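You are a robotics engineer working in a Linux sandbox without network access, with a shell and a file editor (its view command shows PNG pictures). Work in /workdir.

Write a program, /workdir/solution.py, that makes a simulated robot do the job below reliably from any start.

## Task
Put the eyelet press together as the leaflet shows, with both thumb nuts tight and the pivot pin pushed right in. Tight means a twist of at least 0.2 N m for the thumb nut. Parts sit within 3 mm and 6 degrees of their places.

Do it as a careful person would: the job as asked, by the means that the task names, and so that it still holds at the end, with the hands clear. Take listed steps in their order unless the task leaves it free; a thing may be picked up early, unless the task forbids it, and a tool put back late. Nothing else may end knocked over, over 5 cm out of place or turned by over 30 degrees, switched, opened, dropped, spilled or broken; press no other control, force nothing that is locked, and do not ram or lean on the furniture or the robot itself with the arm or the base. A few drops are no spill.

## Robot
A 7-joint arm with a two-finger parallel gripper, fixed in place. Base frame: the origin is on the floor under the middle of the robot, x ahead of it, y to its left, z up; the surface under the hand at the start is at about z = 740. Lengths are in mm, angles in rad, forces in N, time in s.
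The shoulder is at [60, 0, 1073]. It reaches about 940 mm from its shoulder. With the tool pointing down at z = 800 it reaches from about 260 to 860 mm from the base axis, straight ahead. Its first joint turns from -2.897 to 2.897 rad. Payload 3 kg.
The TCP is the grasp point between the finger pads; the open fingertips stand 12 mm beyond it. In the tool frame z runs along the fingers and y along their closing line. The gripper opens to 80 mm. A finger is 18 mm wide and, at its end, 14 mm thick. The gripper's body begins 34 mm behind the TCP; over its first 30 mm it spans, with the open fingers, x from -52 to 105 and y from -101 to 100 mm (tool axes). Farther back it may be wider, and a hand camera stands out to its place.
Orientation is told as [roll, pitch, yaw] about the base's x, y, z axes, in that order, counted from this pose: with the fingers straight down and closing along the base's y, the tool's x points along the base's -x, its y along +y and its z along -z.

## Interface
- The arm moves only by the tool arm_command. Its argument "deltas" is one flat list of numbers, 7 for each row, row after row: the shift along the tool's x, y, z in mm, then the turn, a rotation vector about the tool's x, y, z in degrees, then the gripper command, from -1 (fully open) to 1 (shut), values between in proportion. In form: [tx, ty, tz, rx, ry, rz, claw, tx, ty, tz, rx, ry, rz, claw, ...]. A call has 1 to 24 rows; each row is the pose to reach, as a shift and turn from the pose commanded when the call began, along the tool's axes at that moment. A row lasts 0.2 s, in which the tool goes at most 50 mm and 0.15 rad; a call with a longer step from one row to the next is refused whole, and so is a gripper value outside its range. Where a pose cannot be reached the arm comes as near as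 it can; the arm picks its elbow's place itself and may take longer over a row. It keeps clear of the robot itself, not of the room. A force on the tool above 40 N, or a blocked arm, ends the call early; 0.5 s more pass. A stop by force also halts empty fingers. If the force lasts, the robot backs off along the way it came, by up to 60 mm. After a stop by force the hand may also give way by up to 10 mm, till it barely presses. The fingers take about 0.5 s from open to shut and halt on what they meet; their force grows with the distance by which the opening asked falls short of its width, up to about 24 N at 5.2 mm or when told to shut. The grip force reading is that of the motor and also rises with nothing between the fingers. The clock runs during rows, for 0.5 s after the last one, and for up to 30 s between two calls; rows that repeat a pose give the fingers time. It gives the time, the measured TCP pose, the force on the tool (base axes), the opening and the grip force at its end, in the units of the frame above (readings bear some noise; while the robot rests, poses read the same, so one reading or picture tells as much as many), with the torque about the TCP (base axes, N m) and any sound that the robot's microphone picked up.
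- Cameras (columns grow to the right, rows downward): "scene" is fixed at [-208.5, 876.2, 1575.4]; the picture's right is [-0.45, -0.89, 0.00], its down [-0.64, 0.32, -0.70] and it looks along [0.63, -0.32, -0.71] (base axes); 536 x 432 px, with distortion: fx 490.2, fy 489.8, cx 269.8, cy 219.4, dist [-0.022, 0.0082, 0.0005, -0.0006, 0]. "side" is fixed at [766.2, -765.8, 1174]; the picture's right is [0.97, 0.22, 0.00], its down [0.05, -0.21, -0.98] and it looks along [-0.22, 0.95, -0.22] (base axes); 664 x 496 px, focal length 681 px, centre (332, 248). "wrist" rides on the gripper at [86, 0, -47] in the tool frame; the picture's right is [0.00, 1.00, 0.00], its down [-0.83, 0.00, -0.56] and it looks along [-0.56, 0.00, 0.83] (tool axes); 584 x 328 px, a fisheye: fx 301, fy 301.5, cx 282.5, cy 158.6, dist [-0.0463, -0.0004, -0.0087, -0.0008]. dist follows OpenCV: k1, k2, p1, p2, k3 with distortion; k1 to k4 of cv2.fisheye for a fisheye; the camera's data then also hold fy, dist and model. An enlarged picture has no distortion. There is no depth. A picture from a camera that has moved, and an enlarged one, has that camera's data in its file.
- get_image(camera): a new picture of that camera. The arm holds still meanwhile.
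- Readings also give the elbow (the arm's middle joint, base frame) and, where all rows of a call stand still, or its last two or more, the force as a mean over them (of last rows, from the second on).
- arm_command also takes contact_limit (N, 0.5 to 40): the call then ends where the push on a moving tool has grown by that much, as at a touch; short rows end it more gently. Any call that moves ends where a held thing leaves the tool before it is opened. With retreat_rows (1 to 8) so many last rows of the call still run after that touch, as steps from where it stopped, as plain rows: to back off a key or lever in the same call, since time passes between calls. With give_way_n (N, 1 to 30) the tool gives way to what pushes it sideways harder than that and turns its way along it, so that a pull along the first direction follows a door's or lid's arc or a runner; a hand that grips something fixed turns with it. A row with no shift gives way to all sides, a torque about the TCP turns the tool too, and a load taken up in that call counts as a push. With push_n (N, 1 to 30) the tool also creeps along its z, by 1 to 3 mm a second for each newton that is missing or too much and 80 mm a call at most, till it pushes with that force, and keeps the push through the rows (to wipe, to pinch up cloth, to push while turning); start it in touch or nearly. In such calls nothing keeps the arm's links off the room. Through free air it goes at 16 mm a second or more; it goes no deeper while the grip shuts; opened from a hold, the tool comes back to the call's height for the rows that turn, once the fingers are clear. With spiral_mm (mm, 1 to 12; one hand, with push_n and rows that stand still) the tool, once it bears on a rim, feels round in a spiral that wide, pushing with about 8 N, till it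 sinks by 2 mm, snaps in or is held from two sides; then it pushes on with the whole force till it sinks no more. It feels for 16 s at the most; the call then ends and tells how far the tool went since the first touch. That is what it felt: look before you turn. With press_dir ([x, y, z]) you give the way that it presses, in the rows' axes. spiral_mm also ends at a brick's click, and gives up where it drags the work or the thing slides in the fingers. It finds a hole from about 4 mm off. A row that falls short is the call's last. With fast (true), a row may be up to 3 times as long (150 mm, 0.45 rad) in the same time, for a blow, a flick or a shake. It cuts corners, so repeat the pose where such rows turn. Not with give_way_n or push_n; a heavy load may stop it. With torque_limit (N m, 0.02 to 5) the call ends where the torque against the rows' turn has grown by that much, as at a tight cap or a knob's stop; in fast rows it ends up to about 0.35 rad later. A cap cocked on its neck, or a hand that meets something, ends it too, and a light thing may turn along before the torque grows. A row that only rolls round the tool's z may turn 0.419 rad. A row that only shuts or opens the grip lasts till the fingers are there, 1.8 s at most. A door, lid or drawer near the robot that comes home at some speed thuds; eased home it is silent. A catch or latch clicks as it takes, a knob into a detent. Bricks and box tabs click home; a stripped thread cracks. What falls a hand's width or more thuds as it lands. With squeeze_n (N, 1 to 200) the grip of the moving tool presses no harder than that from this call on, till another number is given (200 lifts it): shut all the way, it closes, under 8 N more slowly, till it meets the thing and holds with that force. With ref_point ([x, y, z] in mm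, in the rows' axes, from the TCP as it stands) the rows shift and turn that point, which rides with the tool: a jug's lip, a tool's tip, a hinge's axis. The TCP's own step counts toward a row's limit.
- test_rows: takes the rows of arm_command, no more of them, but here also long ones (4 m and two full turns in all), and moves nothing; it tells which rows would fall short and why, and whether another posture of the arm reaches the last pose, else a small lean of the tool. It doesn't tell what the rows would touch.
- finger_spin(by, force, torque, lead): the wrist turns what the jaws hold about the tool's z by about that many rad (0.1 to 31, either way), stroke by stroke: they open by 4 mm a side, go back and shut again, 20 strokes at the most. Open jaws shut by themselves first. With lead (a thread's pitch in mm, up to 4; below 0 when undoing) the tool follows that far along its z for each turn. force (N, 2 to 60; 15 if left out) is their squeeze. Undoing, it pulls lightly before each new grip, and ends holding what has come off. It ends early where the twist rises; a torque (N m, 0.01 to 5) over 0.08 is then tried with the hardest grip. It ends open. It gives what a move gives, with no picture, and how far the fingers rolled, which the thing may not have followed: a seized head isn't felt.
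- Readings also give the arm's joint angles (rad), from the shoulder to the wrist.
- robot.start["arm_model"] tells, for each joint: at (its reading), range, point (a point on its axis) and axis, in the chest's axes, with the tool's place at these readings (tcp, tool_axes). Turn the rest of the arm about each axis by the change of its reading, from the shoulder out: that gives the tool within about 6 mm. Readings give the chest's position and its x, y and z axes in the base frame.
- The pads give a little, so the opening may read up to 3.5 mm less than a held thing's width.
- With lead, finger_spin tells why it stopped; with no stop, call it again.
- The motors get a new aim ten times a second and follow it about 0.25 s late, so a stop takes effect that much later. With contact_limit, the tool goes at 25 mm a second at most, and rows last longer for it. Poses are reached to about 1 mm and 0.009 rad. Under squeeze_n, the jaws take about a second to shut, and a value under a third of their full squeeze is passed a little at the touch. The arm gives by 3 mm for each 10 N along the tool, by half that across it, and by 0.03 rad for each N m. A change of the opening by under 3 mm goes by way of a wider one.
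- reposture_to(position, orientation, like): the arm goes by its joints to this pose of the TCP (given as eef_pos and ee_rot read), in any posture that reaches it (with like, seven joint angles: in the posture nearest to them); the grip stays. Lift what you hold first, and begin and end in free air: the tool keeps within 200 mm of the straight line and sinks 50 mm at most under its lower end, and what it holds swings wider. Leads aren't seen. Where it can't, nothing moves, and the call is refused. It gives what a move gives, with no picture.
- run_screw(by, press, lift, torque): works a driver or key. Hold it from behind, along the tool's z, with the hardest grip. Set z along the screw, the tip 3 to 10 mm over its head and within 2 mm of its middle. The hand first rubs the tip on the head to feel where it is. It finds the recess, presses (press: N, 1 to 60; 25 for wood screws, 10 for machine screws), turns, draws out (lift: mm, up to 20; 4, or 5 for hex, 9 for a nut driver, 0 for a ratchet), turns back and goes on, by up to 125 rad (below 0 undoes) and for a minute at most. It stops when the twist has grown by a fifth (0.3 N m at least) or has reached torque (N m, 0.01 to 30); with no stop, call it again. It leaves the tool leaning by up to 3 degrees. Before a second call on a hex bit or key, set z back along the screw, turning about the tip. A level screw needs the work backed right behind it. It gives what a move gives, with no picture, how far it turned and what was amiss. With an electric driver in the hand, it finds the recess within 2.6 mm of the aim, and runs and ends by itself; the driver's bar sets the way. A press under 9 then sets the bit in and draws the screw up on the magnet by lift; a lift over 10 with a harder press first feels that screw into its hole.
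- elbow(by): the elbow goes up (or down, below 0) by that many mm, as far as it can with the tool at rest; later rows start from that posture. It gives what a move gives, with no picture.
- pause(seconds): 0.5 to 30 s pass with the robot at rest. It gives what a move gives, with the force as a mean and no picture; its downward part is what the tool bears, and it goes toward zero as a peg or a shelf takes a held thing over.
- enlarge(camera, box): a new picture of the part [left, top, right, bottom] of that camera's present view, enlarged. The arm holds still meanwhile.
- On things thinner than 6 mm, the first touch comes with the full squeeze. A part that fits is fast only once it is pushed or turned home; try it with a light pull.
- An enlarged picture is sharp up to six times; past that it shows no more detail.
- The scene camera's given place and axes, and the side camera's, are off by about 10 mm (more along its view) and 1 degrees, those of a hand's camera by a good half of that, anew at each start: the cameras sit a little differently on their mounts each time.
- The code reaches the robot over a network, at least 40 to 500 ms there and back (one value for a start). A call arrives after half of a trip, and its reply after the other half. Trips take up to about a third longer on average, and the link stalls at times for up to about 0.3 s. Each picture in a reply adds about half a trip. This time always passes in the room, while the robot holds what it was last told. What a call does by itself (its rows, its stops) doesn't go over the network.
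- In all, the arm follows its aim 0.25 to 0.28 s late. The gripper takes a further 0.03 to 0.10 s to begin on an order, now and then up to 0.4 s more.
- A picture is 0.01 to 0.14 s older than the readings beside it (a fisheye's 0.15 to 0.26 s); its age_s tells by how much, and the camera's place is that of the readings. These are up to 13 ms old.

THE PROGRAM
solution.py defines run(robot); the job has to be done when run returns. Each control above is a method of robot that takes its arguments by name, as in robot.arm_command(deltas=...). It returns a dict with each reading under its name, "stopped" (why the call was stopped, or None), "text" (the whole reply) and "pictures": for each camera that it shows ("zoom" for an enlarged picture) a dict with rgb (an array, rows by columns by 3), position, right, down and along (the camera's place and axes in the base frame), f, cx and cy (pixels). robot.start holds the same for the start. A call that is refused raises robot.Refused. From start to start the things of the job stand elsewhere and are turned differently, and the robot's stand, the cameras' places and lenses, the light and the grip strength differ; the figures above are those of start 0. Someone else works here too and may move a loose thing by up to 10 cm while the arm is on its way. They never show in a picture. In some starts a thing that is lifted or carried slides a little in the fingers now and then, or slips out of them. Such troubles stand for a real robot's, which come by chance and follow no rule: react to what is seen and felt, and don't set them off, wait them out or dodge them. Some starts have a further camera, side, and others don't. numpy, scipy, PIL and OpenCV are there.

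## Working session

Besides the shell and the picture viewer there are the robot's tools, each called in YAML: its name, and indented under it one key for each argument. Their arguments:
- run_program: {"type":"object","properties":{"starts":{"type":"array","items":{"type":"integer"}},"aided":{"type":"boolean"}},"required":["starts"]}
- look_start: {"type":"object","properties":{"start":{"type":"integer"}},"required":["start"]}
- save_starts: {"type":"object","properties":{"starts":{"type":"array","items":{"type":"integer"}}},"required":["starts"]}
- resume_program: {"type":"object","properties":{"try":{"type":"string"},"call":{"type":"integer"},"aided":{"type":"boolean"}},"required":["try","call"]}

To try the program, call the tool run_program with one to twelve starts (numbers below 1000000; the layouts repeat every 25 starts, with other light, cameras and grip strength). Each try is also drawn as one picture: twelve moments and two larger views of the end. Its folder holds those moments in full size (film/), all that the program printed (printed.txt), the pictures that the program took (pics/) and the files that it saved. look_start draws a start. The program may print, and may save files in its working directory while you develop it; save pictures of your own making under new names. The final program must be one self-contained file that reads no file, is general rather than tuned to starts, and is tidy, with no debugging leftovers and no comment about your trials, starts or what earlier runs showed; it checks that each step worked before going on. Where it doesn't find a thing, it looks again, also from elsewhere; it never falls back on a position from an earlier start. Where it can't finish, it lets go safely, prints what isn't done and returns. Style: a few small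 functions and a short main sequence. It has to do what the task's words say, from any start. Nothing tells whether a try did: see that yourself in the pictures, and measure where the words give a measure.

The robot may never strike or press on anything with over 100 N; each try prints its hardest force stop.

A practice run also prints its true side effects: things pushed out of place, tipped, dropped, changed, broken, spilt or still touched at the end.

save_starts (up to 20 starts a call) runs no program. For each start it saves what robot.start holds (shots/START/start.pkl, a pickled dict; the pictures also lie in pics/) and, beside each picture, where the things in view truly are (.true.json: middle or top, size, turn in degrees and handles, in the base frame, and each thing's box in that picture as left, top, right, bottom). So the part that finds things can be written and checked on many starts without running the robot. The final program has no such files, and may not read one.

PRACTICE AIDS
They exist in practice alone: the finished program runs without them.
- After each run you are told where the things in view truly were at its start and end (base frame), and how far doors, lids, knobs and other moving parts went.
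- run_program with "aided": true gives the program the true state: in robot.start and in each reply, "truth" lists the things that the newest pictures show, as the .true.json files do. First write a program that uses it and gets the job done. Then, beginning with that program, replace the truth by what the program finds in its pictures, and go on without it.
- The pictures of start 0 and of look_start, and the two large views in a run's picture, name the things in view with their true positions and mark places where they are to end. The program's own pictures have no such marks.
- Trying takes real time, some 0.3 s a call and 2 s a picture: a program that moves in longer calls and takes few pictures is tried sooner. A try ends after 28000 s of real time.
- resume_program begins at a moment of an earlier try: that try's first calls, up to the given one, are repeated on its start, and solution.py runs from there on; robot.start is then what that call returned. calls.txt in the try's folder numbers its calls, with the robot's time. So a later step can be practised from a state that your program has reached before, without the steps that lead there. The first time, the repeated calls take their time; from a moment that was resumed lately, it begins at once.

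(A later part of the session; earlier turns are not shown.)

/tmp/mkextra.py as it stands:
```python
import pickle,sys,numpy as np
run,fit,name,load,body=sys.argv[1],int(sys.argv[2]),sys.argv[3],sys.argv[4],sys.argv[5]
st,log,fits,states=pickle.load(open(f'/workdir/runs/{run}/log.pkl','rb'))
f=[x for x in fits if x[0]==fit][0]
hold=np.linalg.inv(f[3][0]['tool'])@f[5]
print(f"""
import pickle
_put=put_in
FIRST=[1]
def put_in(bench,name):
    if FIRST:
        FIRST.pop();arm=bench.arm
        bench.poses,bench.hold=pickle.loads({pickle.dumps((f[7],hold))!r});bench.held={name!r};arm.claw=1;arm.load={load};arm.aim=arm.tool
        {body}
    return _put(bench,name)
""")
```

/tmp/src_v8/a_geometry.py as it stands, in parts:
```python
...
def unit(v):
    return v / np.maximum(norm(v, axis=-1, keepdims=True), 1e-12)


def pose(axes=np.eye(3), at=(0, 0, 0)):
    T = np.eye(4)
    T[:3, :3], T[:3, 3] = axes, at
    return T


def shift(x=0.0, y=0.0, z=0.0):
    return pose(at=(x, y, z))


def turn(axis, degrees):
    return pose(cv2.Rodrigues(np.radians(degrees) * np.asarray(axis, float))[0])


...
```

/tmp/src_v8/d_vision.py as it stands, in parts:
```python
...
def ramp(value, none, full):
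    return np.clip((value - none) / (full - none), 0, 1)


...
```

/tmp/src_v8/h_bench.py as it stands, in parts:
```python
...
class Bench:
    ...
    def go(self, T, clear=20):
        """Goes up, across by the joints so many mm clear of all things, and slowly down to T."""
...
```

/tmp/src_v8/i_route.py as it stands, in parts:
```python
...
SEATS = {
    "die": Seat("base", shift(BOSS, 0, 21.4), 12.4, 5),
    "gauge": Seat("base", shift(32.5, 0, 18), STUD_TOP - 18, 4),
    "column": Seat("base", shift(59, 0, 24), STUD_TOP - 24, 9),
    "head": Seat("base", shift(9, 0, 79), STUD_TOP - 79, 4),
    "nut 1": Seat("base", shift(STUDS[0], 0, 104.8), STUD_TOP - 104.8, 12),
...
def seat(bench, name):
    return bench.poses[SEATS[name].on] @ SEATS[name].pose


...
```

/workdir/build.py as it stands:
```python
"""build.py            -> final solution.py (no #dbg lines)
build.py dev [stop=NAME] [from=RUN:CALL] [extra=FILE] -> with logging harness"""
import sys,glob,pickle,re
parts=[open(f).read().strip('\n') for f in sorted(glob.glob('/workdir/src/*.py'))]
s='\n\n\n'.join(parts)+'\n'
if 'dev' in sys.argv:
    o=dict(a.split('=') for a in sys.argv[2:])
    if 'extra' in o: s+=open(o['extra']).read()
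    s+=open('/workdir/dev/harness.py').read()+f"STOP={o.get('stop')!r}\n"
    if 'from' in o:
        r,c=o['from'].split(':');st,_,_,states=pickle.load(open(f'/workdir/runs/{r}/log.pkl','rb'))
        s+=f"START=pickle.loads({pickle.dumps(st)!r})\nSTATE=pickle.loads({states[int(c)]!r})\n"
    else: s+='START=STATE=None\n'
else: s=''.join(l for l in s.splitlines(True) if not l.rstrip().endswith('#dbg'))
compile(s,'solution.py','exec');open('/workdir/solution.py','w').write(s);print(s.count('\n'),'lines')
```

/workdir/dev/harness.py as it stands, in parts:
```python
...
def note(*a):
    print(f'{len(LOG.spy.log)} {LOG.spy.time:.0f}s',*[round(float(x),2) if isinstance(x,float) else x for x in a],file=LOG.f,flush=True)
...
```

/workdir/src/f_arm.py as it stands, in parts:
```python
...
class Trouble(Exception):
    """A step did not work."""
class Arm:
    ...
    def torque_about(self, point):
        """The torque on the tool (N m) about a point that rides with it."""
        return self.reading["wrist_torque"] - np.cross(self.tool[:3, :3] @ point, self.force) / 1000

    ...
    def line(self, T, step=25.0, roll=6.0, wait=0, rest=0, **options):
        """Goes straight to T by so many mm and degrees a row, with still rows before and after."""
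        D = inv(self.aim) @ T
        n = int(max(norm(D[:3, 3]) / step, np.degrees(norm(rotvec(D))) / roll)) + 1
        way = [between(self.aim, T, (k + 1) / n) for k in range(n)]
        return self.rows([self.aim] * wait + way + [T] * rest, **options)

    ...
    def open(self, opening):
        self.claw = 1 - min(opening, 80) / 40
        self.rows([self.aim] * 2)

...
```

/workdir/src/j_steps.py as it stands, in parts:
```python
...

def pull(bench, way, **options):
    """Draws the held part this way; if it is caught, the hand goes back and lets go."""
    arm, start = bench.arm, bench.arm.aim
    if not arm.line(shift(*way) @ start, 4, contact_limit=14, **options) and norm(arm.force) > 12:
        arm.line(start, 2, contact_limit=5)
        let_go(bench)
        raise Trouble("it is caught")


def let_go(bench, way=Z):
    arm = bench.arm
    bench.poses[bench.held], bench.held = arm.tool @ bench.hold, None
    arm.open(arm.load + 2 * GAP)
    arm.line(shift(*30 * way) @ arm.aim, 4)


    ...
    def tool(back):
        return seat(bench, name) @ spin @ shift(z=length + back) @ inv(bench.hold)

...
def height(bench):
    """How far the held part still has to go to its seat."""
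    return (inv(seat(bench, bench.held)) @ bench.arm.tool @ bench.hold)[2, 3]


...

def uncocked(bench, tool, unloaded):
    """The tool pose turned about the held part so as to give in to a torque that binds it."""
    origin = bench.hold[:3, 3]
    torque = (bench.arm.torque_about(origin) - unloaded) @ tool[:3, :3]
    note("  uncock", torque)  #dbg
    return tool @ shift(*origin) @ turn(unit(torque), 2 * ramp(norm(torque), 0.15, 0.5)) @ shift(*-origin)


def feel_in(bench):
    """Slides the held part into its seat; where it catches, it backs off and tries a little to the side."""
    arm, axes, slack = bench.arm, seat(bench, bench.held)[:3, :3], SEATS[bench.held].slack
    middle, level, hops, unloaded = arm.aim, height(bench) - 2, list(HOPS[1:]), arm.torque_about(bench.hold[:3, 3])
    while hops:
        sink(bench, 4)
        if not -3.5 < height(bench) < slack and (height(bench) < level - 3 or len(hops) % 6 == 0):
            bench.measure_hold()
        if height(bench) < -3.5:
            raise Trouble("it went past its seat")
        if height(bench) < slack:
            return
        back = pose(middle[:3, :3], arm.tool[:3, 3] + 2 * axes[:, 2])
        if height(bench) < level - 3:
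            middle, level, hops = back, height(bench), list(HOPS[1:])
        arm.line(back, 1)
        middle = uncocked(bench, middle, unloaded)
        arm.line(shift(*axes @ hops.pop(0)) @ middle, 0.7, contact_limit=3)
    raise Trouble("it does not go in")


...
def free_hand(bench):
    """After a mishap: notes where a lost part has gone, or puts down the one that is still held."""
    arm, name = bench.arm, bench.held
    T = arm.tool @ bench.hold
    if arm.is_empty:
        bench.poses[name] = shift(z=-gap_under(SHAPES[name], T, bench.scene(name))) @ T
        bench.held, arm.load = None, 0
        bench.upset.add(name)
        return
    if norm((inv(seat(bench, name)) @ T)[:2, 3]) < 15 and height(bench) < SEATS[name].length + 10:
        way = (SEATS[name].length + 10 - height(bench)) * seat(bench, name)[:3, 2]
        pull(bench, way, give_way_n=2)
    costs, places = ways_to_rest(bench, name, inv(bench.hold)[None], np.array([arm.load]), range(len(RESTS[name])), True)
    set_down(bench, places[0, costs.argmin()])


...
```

```bash
cd /workdir && python - <<'EOF' > /tmp/rd.txt
import pickle
st,log,fits,states=pickle.load(open('/workdir/runs/032_start1039/log.pkl','rb'))
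r={k:v for k,v in log[123][2].items() if k!='truth'}
print(repr(pickle.dumps(r)))
EOF
python /tmp/mkextra.py 032_start1039 16 gauge 28 'arm.reading=pickle.loads(RD);arm.aim=arm.tool;feel_in(bench);let_go(bench, seat(bench, name)[:3, 2]);return is_seated(bench, name)' > /tmp/extra1.py; echo "RD=$(cat /tmp/rd.txt)" >> /tmp/extra1.py; python - <<'EOF'
s=open('/tmp/extra1.py').read().split('\nRD=')[0]
open('/tmp/extra1.py','w').write(s+'\nRD='+open('/tmp/rd.txt').read())
EOF
python build.py dev stop=column from=032_start1039:95 extra=/tmp/extra1.py
```

```text
1712 lines
```

resume_program:
  try: "032_start1039"
  call: 129
  aided: true

```text
start 1039: the program ran to its end; ended at 342 s after 21 calls; force stops 0; side effects: none; picture: runs/034_start1039/film.png
truly, at the start (base frame, mm): press base middle [461.0, 427.0, 801.0], turned 54.0 degrees; lower die middle [625.0, 202.0, 754.0], turned -101.0 degrees; edge gauge middle [609.0, 567.0, 757.0], turned 80.0 degrees; column block middle [422.0, 650.0, 771.0], turned -62.0 degrees; press head middle [331.0, 657.0, 780.0], turned -54.0 degrees; return spring middle [528.0, 344.0, 751.0], turned -157.0 degrees; press ram middle [686.0, 85.0, 749.0], turned 77.0 degrees; press lever middle [783.0, 331.0, 809.0], turned -45.0 degrees; pivot pin middle [732.0, 279.0, 752.0], turned -45.0 degrees; thumb nut middle [623.0, 320.0, 752.0], turned -48.0 degrees; thumb nut middle [720.0, 201.0, 752.0], turned -168.0 degrees; wide cream tray middle [331.0, 657.0, 746.0], turned -54.0 degrees
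truly, at the end (base frame, mm): press base middle [462.0, 427.0, 801.0], turned 54.0 degrees; lower die middle [423.0, 374.0, 775.0], turned -3.0 degrees; edge gauge middle [481.0, 453.0, 775.0], turned 54.0 degrees; column block middle [422.0, 650.0, 771.0], turned -62.0 degrees; press head middle [331.0, 657.0, 780.0], turned -54.0 degrees; return spring middle [528.0, 344.0, 751.0], turned -157.0 degrees; press ram middle [686.0, 85.0, 749.0], turned 77.0 degrees; press lever middle [783.0, 331.0, 809.0], turned -45.0 degrees; pivot pin middle [732.0, 279.0, 752.0], turned -45.0 degrees; thumb nut middle [623.0, 320.0, 752.0], turned -48.0 degrees; thumb nut middle [720.0, 201.0, 752.0], turned -168.0 degrees; narrow cream tray middle [706.0, 303.0, 762.0], turned -45.0 degrees
```

```bash
cd /workdir && cut -c1-170 runs/034_start1039/out.txt | head -70
```

```text
0 0s ===== gauge real 37
1 304s   sink [-0.89 -0.71 14.35] [-1.25  0.7   1.9 ] 1.27
2 307s   sink [-1.15 -0.56 13.92] [1.37 1.   4.  ] 1.11
3 307s [0] hold gauge score 0.26 moved [-0.13  0.33 -1.82] [-0.03 -1.39 -0.26]
4 310s   uncock [ 0.38 -1.79  0.16]
6 315s   sink [-0.3   0.18 14.95] [0.76 0.31 3.6 ] 2.15
7 315s [1] hold gauge score 0.29 moved [-0.15 -0.39 -0.16] [ 0.01 -0.05  0.33]
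8 317s   uncock [-0.02 -0.2  -0.04]
10 322s   sink [ 1.03 -1.03  4.32] [-0.77  0.55  0.5 ] 3.34
11 324s   sink [ 1.   -1.09  3.89] [0.16 0.12 4.2 ] 3.4
21 341s [2] seated gauge score 0.5 moved [ 0.12 -0.18 -0.94] [0.15 0.07 0.19]
21 341s ===== column real 95
21 341s end real 95
```

```bash
cd /workdir && python /tmp/mkextra.py 032_start1039 25 gauge 28 'raise Trouble("it does not go in")' > /tmp/extra1.py; python build.py dev stop=head from=032_start1039:95 extra=/tmp/extra1.py
```

```text
1711 lines
```

resume_program:
  try: "032_start1039"
  call: 273
  aided: true

```text
start 1039: the program ran to its end; ended at 796 s after 104 calls; force stops 0; side effects: none; picture: runs/035_start1039/film.png
truly, at the start (base frame, mm): press base middle [461.0, 427.0, 801.0], turned 54.0 degrees; lower die middle [625.0, 202.0, 754.0], turned -101.0 degrees; edge gauge middle [609.0, 567.0, 757.0], turned 80.0 degrees; column block middle [422.0, 650.0, 771.0], turned -62.0 degrees; press head middle [331.0, 657.0, 780.0], turned -54.0 degrees; return spring middle [528.0, 344.0, 751.0], turned -157.0 degrees; press ram middle [686.0, 85.0, 749.0], turned 77.0 degrees; press lever middle [783.0, 331.0, 809.0], turned -45.0 degrees; pivot pin middle [732.0, 279.0, 752.0], turned -45.0 degrees; thumb nut middle [623.0, 320.0, 752.0], turned -48.0 degrees; thumb nut middle [720.0, 201.0, 752.0], turned -168.0 degrees; wide cream tray middle [331.0, 657.0, 746.0], turned -54.0 degrees
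truly, at the end (base frame, mm): press base middle [459.0, 425.0, 801.0], turned 54.0 degrees; lower die middle [421.0, 372.0, 775.0], turned -3.0 degrees; edge gauge middle [478.0, 451.0, 775.0], turned 55.0 degrees; column block middle [494.0, 472.0, 791.0], turned -126.0 degrees; press head middle [331.0, 657.0, 780.0], turned -54.0 degrees; return spring middle [528.0, 344.0, 751.0], turned -157.0 degrees; press ram middle [686.0, 85.0, 749.0], turned 77.0 degrees; press lever middle [783.0, 331.0, 809.0], turned -45.0 degrees; pivot pin middle [732.0, 279.0, 752.0], turned -45.0 degrees; thumb nut middle [623.0, 320.0, 752.0], turned -48.0 degrees; thumb nut middle [720.0, 201.0, 752.0], turned -168.0 degrees; narrow cream tray middle [706.0, 303.0, 762.0], turned -45.0 degrees; wide cream tray middle [331.0, 657.0, 746.0], turned -54.0 degrees
gauge: it does not go in
```

```bash
cd /workdir && cut -c1-220 runs/035_start1039/out.txt | head -70
```

```text
0 0s ===== gauge real 485
0 0s TROUBLE gauge it does not go in
2 573s [0] hold gauge score 0.25 moved [-0.09  0.15  0.04] [ 0.01 -0.02 -0.12]
7 588s [1] hold gauge score 0.3 moved [0.01 0.   0.01] [ 0.    0.04 -0.01]
10 597s   set down [0.75 0.05 1.31]
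20 616s [2] locate gauge score 0.59 moved [-0.12 -0.1  -1.97] [-0.21  0.43  0.09]
20 616s plan gauge seat cost 3.62 2.2 0.15 slant (0, 0) 6.0 28.0 at [-67.3   0.   27. ] z [ 0.  0. -1.] x [-1.  0.  0.]
23 626s [3] last gauge score 0.52 moved [0.14 0.54 0.07] [ 0.01 -0.01 -0.06]
30 640s   down [ 0.25 -0.35  0.4 ]
32 645s   lifted 28.0 27.5 29.3 [ 0. -0.]
36 650s [4] press base score 0.55 moved [-3.45  0.53 -0.04] [-0.    0.01  0.09]
37 650s [5] hold gauge score 0.25 moved [-0.35  0.04 -0.73] [ 0.07 -0.01 -0.05]
40 657s [6] press base score 0.54 moved [ 0.25 -0.39  0.  ] [-0.    0.   -0.05]
41 657s [7] hold gauge score 0.26 moved [ 0.03  0.07 -0.1 ] [ 0.03  0.01 -0.07]
44 663s   sink [ 0.1   0.11 96.17] [ 0.08  0.06 -0.7 ] 0.16
45 669s   sink [ 0.54 -0.   56.17] [-0.35 -0.38 -1.3 ] 0.16
46 674s   sink [ 0.3   0.13 16.27] [-0.54 -0.27 -0.3 ] 0.16
47 678s   sink [ 0.67 -0.2   0.67] [ 0.73 -0.33  3.3 ] 0.24
48 680s   sink [ 0.59 -0.26  0.67] [ 0.45 -0.28  3.4 ] 0.24
58 698s [8] seated gauge score 0.54 moved [-0.82 -0.39 -0.48] [0.18 0.06 0.37]
58 698s ===== column real 669
64 710s [9] locate column score 0.42 moved [ 0.77  0.11 -0.02] [-0.    0.    0.43]
64 710s plan column seat cost 2.47 0.0 2.15 slant (0, 0) 6.0 34 at [ 0.  0. 54.] z [ 0.  0. -1.] x [-1.  0.  0.]
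67 720s [10] last column score 0.57 moved [-0.14  0.26 -0.09] [ 0.01  0.   -0.51]
74 733s   down [-0.32  0.27 -0.05]
76 738s   lifted 34 33.8 29.2 [-0. -0.]
80 744s [11] press base score 0.35 moved [0.01 0.58 0.02] [ 0.   -0.   -0.03]
81 744s [12] hold column score 0.47 moved [-0.42  0.06  4.53] [-0.12 -0.12 -0.03]
84 753s [13] hold column score 0.53 moved [ 0.02  0.02 -0.11] [-0.06  0.06 -0.02]
90 762s   sink [ 0.27 -0.29 89.43] [ 0.87  0.5  -4.1 ] 0.27
91 768s   sink [ 0.87 -0.28 49.44] [ 0.24  0.17 -3.2 ] 0.27
92 773s   sink [ 0.64 -0.5   9.94] [ 0.77  0.8  -4.4 ] 0.27
93 776s   sink [ 0.69 -0.21 -0.26] [ 1.9  -1.09  2.2 ] 0.32
94 778s   sink [ 0.49 -0.05 -0.26] [-1.01 -0.48  0.4 ] 0.33
104 796s [14] seated column score 0.5 moved [-0.8  -0.44 -1.19] [-0.19 -0.19  0.06]
104 796s ===== head real 799
104 796s end real 799
```

```bash
cd /workdir && python - <<'EOF'
import pickle
st,log,fits,states=pickle.load(open('/workdir/runs/035_start1039/log.pkl','rb'))
print(st['eef_pos'],st['wrist_force'],st['wrist_torque'])
for n,k,r in log[:5]:
    print(n,{a:b for a,b in k.items() if a!='deltas'},k.get('deltas',[])[-7:]);print(r['text'][:900]);print()
st,log,fits,states=pickle.load(open('/workdir/runs/032_start1039/log.pkl','rb'))
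for n,k,r in log[270:277]:
    print(n,{a:b for a,b in k.items() if a!='deltas'},r['eef_pos'],r['wrist_force'],r['wrist_torque'],r['stopped'])
EOF
```

```text
[439.1, 396.2, 789.0] [-1.5, -1.2, 0.2] [0.42, -0.53, -0.05]
arm_command {'contact_limit': 14, 'give_way_n': 2} [15.581621486018037, 0.8935977126149908, -94.17268268796374, -3.438470884188305e-16, 7.978341837506053e-16, 5.4962271640615e-16, 1.0]
time_s: 573.3
eef_pos: [438.5, 395.9, 792.8]
ee_rot: [0.019, 0.166, 0.948]
wrist_force: [-2.9, -5.2, 2.6]
wrist_torque: [0.9, -0.48, 0.05]
grip_width: 27.5
finger_force: 28.7
joint angles: [0.702, 0.538, 0.105, 2.082, -0.093, 0.693, -0.073]
elbow: [231.9, 155.3, 1301.0]
joints allow a turn about the tool's z of: [2.793, -4.189]
chest position: [-0.1, -0.1, 1073.0]
chest axes: [[1.0, 0.0, 0.0001], [0.0, 1.0, 0.0001], [-0.0001, -0.0001, 1.0]]
stopped in row 3: the force on the tool changed by as much as was asked; the commanded pose now lies on the row's line, as far along as the tool got

enlarge {'camera': 'wrist', 'box': [210, 209, 328, 328]} []
3.95 times; it has an f, cx and cy of its own

arm_command {} [27.671723293761033, 3.2473844729820627, -164.81219610268147, 3.6692093379296574e-16, 2.7972294637928814e-16, -3.974020708008006e-15, 1.0]
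time_s: 577.6
eef_pos: [438.1, 397.4, 958.6]
ee_rot: [0.02, 0.189, 0.946]
wrist_force: [0.3, 0.3, 0.1]
wrist_torque: [-0.02, 0.01, -0.02]
grip_width: 27.2
finger_force: 29.7
joint angles: [0.672, 0.236, 0.145, 2.033, -0.042, 1.065, -0.105]
elbow: [171.3, 102.6, 1358.4]
joints allow a turn about the tool's z of: [2.269, -3.665]
chest position: [-0.0, 0.0, 1073.0]
chest axes: [[1.0, 0.0, 0.0], [0.0, 1.0, 0.0], [0.0, 0.0, 1.0]]

reposture_to {'position': [458.72103788322624, 199.26459557303912, 959.5999991729306], 'orientation': [0.0034033994000187695, 0.26671387014467207, 1.2936569868314378], 'like': [0.5241479686039288, -0.03978462103734167, 0.00011613890183720122, 2.3977921984611648, -0.21802553848886366, 0.9906264460197641, -0.6302231354271729]} []
time_s: 579.5
eef_pos: [459.2, 198.9, 959.3]
ee_rot: [0.007, 0.269, 1.29]
wrist_force: [-0.5, -0.4, -0.9]
wrist_torque: [-0.06, 0.0, 0.01]
grip_width: 27.2
finger_force: 29.2
joint angles: [0.492, -0.037, 0.03, 2.393, -0.215, 0.995, -0.63]
elbow: [123.9, 36.8, 1393.5]
chest position: [-0.0, 0.0, 1073.0]
chest axes: [[1.0, -0.0001, 0.0], [0.0001, 1.0, 0.0], [0.0, 0.0, 1.0]]

arm_command {'contact_limit': 5} [-25.25842725984824, -0.3146301403624534, 92.44549010595142, -6.737517489240714e-16, -8.385502486512035e-16, -2.0392405794613237e-16, 1.0]
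time_s: 585.1
eef_pos: [459.2, 199.5, 863.2]
ee_rot: [0.007, 0.269, 1.29]
wrist_force: [0.6, -0.5, -0.8]
wrist_torque: [-0.01, 0.01, -0.04]
grip_width: 27.2
finger_force: 28.4
joint angles: [0.483, 0.169, 0.026, 2.435, -0.276, 0.754, -0.559]
elbow: [179.7, 60.3, 1370.3]
joints allow a turn about the tool's z of: [2.618, -3.142]
chest position: [-0.0, 0.0, 1073.0]
chest axes: [[1.0, 0.0, 0.0], [0.0, 1.0, 0.0], [0.0, 0.0, 1.0]]

arm_command {'push_n': 4, 'give_way_n': 1.5, 'press_dir': [-0.1618836674864584, -0.011420874628811258, 0.9867437569216473]} [438.8, 396.3, 788.8] [0.6, 0.2, 4.5] [0.55, -0.49, -0.01] None
arm_command {} [438.7, 396.4, 789.0] [3.5, 2.8, -4.1] [0.68, -0.35, -0.05] None
arm_command {'contact_limit': 3} [439.0, 396.2, 789.0] [-1.3, -0.2, 0.4] [0.41, -0.51, -0.02] stopped in row 5: the force on the tool changed by as much as was asked; the commanded pose now lies on the row's line, as far along as the tool got
arm_command {'give_way_n': 2} [443.9, 401.1, 860.6] [0.5, 2.0, -2.7] [-0.05, -0.01, 0.0] None
arm_command {'give_way_n': 2} [451.1, 406.0, 895.3] [-1.3, 0.1, -20.9] [0.0, -0.04, 0.02] NoneTraceback (most recent call last):
  File "<stdin>", line 8, in <module>
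KeyError: 'eef_pos'
```

```bash
cd /workdir && python - <<'EOF'
p='src/j_steps.py';s=open(p).read()
old=s[s.index('def pull('):s.index('def let_go(')]
new='''def uncocked(bench, tool, unloaded=0):
    """The tool pose turned about the held part so as to give in to a torque that binds it."""
    origin = bench.hold[:3, 3]
    torque = (bench.arm.torque_about(origin) - unloaded) @ tool[:3, :3]
    note("  uncock", torque)  #dbg
    return tool @ shift(*origin) @ turn(unit(torque), 2 * ramp(norm(torque), 0.15, 0.5)) @ shift(*-origin)


def pull(bench, way, **options):
    """Draws the held part this way, easing it where it binds; if it stays caught, the hand goes back and lets go."""
    arm, start = bench.arm, bench.arm.aim
    for _ in range(6):
        if arm.line(pose(arm.aim[:3, :3], start[:3, 3] + way), 4, contact_limit=12, **options) or not arm.reading["stopped"]:
            return
        arm.line(uncocked(bench, shift(*-unit(way)) @ arm.aim))
        if arm.force @ unit(way) < -10:
            break
    arm.line(start, 2, contact_limit=5)
    let_go(bench)
    raise Trouble("it is caught")


'''
s=s.replace(s[s.index('def uncocked('):s.index('def feel_in(')],'').replace(old,new)
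s=s.replace('''        way = (SEATS[name].length + 10 - height(bench)) * seat(bench, name)[:3, 2]
        pull(bench, way, give_way_n=2)''','''        pull(bench, (SEATS[name].length + 10 - height(bench)) * seat(bench, name)[:3, 2], give_way_n=2)''').replace("< 15 and height(bench) < SEATS[name].length + 10","< 15 and -10 < height(bench) < SEATS[name].length + 10")
open(p,'w').write(s)
EOF
grep -n "def unit" -A3 src/a_geometry.py; grep -n "def ramp" -A3 src/*.py; grep -n "SEATS = " -A14 src/c_models.py; python build.py dev stop=column from=032_start1039:95 extra=/tmp/extra1.py
```

```text
22:def unit(v):
23-    return v / np.maximum(norm(v, axis=-1, keepdims=True), 1e-12)
24-
25-
src/d_vision.py:77:def ramp(value, none, full):
src/d_vision.py-78-    return np.clip((value - none) / (full - none), 0, 1)
src/d_vision.py-79-
src/d_vision.py-80-
1715 lines
```

resume_program:
  try: "032_start1039"
  call: 273
  aided: true

```text
start 1039: the program ran to its end; ended at 710 s after 65 calls; force stops 0; side effects: none; picture: runs/036_start1039/film.png
truly, at the start (base frame, mm): press base middle [461.0, 427.0, 801.0], turned 54.0 degrees; lower die middle [625.0, 202.0, 754.0], turned -101.0 degrees; edge gauge middle [609.0, 567.0, 757.0], turned 80.0 degrees; column block middle [422.0, 650.0, 771.0], turned -62.0 degrees; press head middle [331.0, 657.0, 780.0], turned -54.0 degrees; return spring middle [528.0, 344.0, 751.0], turned -157.0 degrees; press ram middle [686.0, 85.0, 749.0], turned 77.0 degrees; press lever middle [783.0, 331.0, 809.0], turned -45.0 degrees; pivot pin middle [732.0, 279.0, 752.0], turned -45.0 degrees; thumb nut middle [623.0, 320.0, 752.0], turned -48.0 degrees; thumb nut middle [720.0, 201.0, 752.0], turned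 -168.0 degrees; wide cream tray middle [331.0, 657.0, 746.0], turned -54.0 degrees
truly, at the end (base frame, mm): press base middle [460.0, 426.0, 801.0], turned 54.0 degrees; lower die middle [422.0, 373.0, 775.0], turned -3.0 degrees; edge gauge middle [479.0, 452.0, 775.0], turned 54.0 degrees; column block middle [422.0, 650.0, 771.0], turned -62.0 degrees; press head middle [331.0, 657.0, 780.0], turned -54.0 degrees; return spring middle [528.0, 344.0, 751.0], turned -157.0 degrees; press ram middle [686.0, 85.0, 749.0], turned 77.0 degrees; press lever middle [783.0, 331.0, 809.0], turned -45.0 degrees; pivot pin middle [732.0, 279.0, 752.0], turned -45.0 degrees; thumb nut middle [623.0, 320.0, 752.0], turned -48.0 degrees; thumb nut middle [720.0, 201.0, 752.0], turned -168.0 degrees; narrow cream tray middle [706.0, 303.0, 762.0], turned -45.0 degrees
gauge: it does not go in
```

```bash
cd /workdir && cut -c1-220 runs/036_start1039/out.txt | head -40; python - <<'EOF'
import pickle
st,log,fits,states=pickle.load(open('/workdir/runs/036_start1039/log.pkl','rb'))
for n,k,r in log[:14]:
    if 'eef_pos' in r: print(n,{a:b for a,b in k.items() if a not in('deltas','like','position','orientation')},r['eef_pos'],r['ee_rot'],r['wrist_force'],r['wrist_torque'],(r['stopped'] or '')[:40])
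EOF
```

```text
0 0s ===== gauge real 3
0 0s TROUBLE gauge it does not go in
1 573s   uncock [ 0.09 -0.88 -0.03]
5 582s [0] hold gauge score 0.28 moved [-0.16  0.17  0.03] [ 0.03 -0.04 -0.14]
10 597s [1] hold gauge score 0.31 moved [-0.06  0.18 -0.06] [ 0.03  0.02 -0.15]
16 609s   set down [ 1.56 -1.02  1.17]
26 626s [2] locate gauge score 0.57 moved [-0.34 -0.48 -2.45] [-0.03  0.27  0.13]
26 626s plan gauge seat cost 3.62 2.19 0.15 slant (0, 0) 6.0 28.0 at [-67.3   0.   27. ] z [ 0.  0. -1.] x [-1.  0.  0.]
29 637s [3] last gauge score 0.49 moved [0.69 0.91 0.12] [ 0.03 -0.01 -0.08]
35 649s   down [ 0.78  0.46 -0.09]
37 654s   lifted 28.0 27.4 28.7 [ 0. -0.]
41 659s [4] press base score 0.56 moved [-1.65  0.05 -0.01] [-0.01  0.    0.11]
42 659s [5] hold gauge score 0.19 moved [-0.29 -0.05 -0.6 ] [ 0.03 -0.02  0.03]
45 666s [6] press base score 0.52 moved [0.15 0.03 0.01] [-0.   -0.   -0.02]
46 666s [7] hold gauge score 0.21 moved [ 0.03 -0.1  -0.13] [-0.01  0.    0.08]
51 674s   sink [ 0.88  0.34 98.18] [ 1.63  0.81 -1.5 ] 0.07
52 680s   sink [ 1.03 -0.06 59.15] [ 0.77 -0.55 -1.1 ] 0.29
53 686s   sink [ 1.23  0.15 18.95] [ 0.02  1.   -1.8 ] 0.29
54 690s   sink [ 1.71 -0.02  0.05] [-1.97  0.68  4.3 ] 0.29
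55 692s   sink [1.34 0.33 0.05] [-0.02 -0.14  2.8 ] 0.29
65 709s [8] seated gauge score 0.52 moved [-0.46  0.14 -0.5 ] [ 0.18  0.07 -0.17]
65 709s ===== column real 148
65 709s end real 148
arm_command {'contact_limit': 12, 'give_way_n': 2} [438.7, 396.3, 790.1] [0.018, 0.162, 0.946] [-1.6, -2.6, 0.2] [0.61, -0.56, 0.01] stopped in row 3: the force on the tool 
arm_command {} [438.4, 396.2, 789.0] [0.014, 0.155, 0.942] [-0.8, 2.0, 4.7] [-0.15, 0.03, 0.06] 
arm_command {'contact_limit': 12, 'give_way_n': 2} [439.3, 396.0, 879.8] [0.015, 0.151, 0.942] [-1.0, -1.0, -0.6] [-0.03, 0.01, -0.05] 
arm_command {'contact_limit': 12, 'give_way_n': 2} [439.5, 395.5, 895.3] [0.016, 0.14, 0.943] [0.2, 0.4, -1.0] [-0.01, 0.02, 0.02] 
arm_command {} [437.5, 396.3, 961.2] [0.016, 0.127, 0.942] [-0.4, -0.7, -0.2] [-0.02, 0.0, -0.02] 
reposture_to {} [459.0, 199.3, 959.4] [0.002, 0.267, 1.288] [0.2, 0.4, -1.2] [-0.03, -0.03, 0.02] 
arm_command {'contact_limit': 5} [459.0, 199.7, 863.3] [0.002, 0.267, 1.29] [-0.4, -0.1, -0.1] [-0.05, 0.0, 0.0] 
arm_command {'contact_limit': 5} [458.7, 199.4, 820.2] [0.002, 0.267, 1.29] [0.0, -0.3, -1.2] [-0.03, 0.03, 0.01] 
arm_command {'contact_limit': 5} [458.1, 198.8, 775.3] [0.002, 0.267, 1.29] [-0.7, 0.9, -0.4] [0.01, 0.02, 0.0] 
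arm_command {} [458.1, 198.8, 775.4] [0.002, 0.267, 1.288] [0.3, 0.4, 0.0] [-0.03, 0.03, 0.03] 
arm_command {} [458.1, 197.6, 774.2] [0.002, 0.267, 1.288] [0.1, 0.5, -0.7] [-0.04, 0.01, -0.01] 
arm_command {} [458.1, 197.7, 774.2] [0.002, 0.267, 1.29] [-0.2, -0.5, -1.1] [-0.02, 0.01, 0.02] 
```

```bash
cd /workdir && python build.py && cp solution.py /tmp/final_v2.py && rm -rf /tmp/src_v9 && cp -r src /tmp/src_v9 && python -m pyflakes solution.py 2>&1 | head; grep -n "dbg\|note(\|show(\|open(" solution.py | head
```

```text
1622 lines
python3.13: No module named pyflakes
805:    def open(self, opening):
1016:            arm.open(80)
1369:    arm.open(move.width + 2 * move.gap)
1418:    arm.open(arm.load + 2 * GAP)
1584:    arm.open(36)
```

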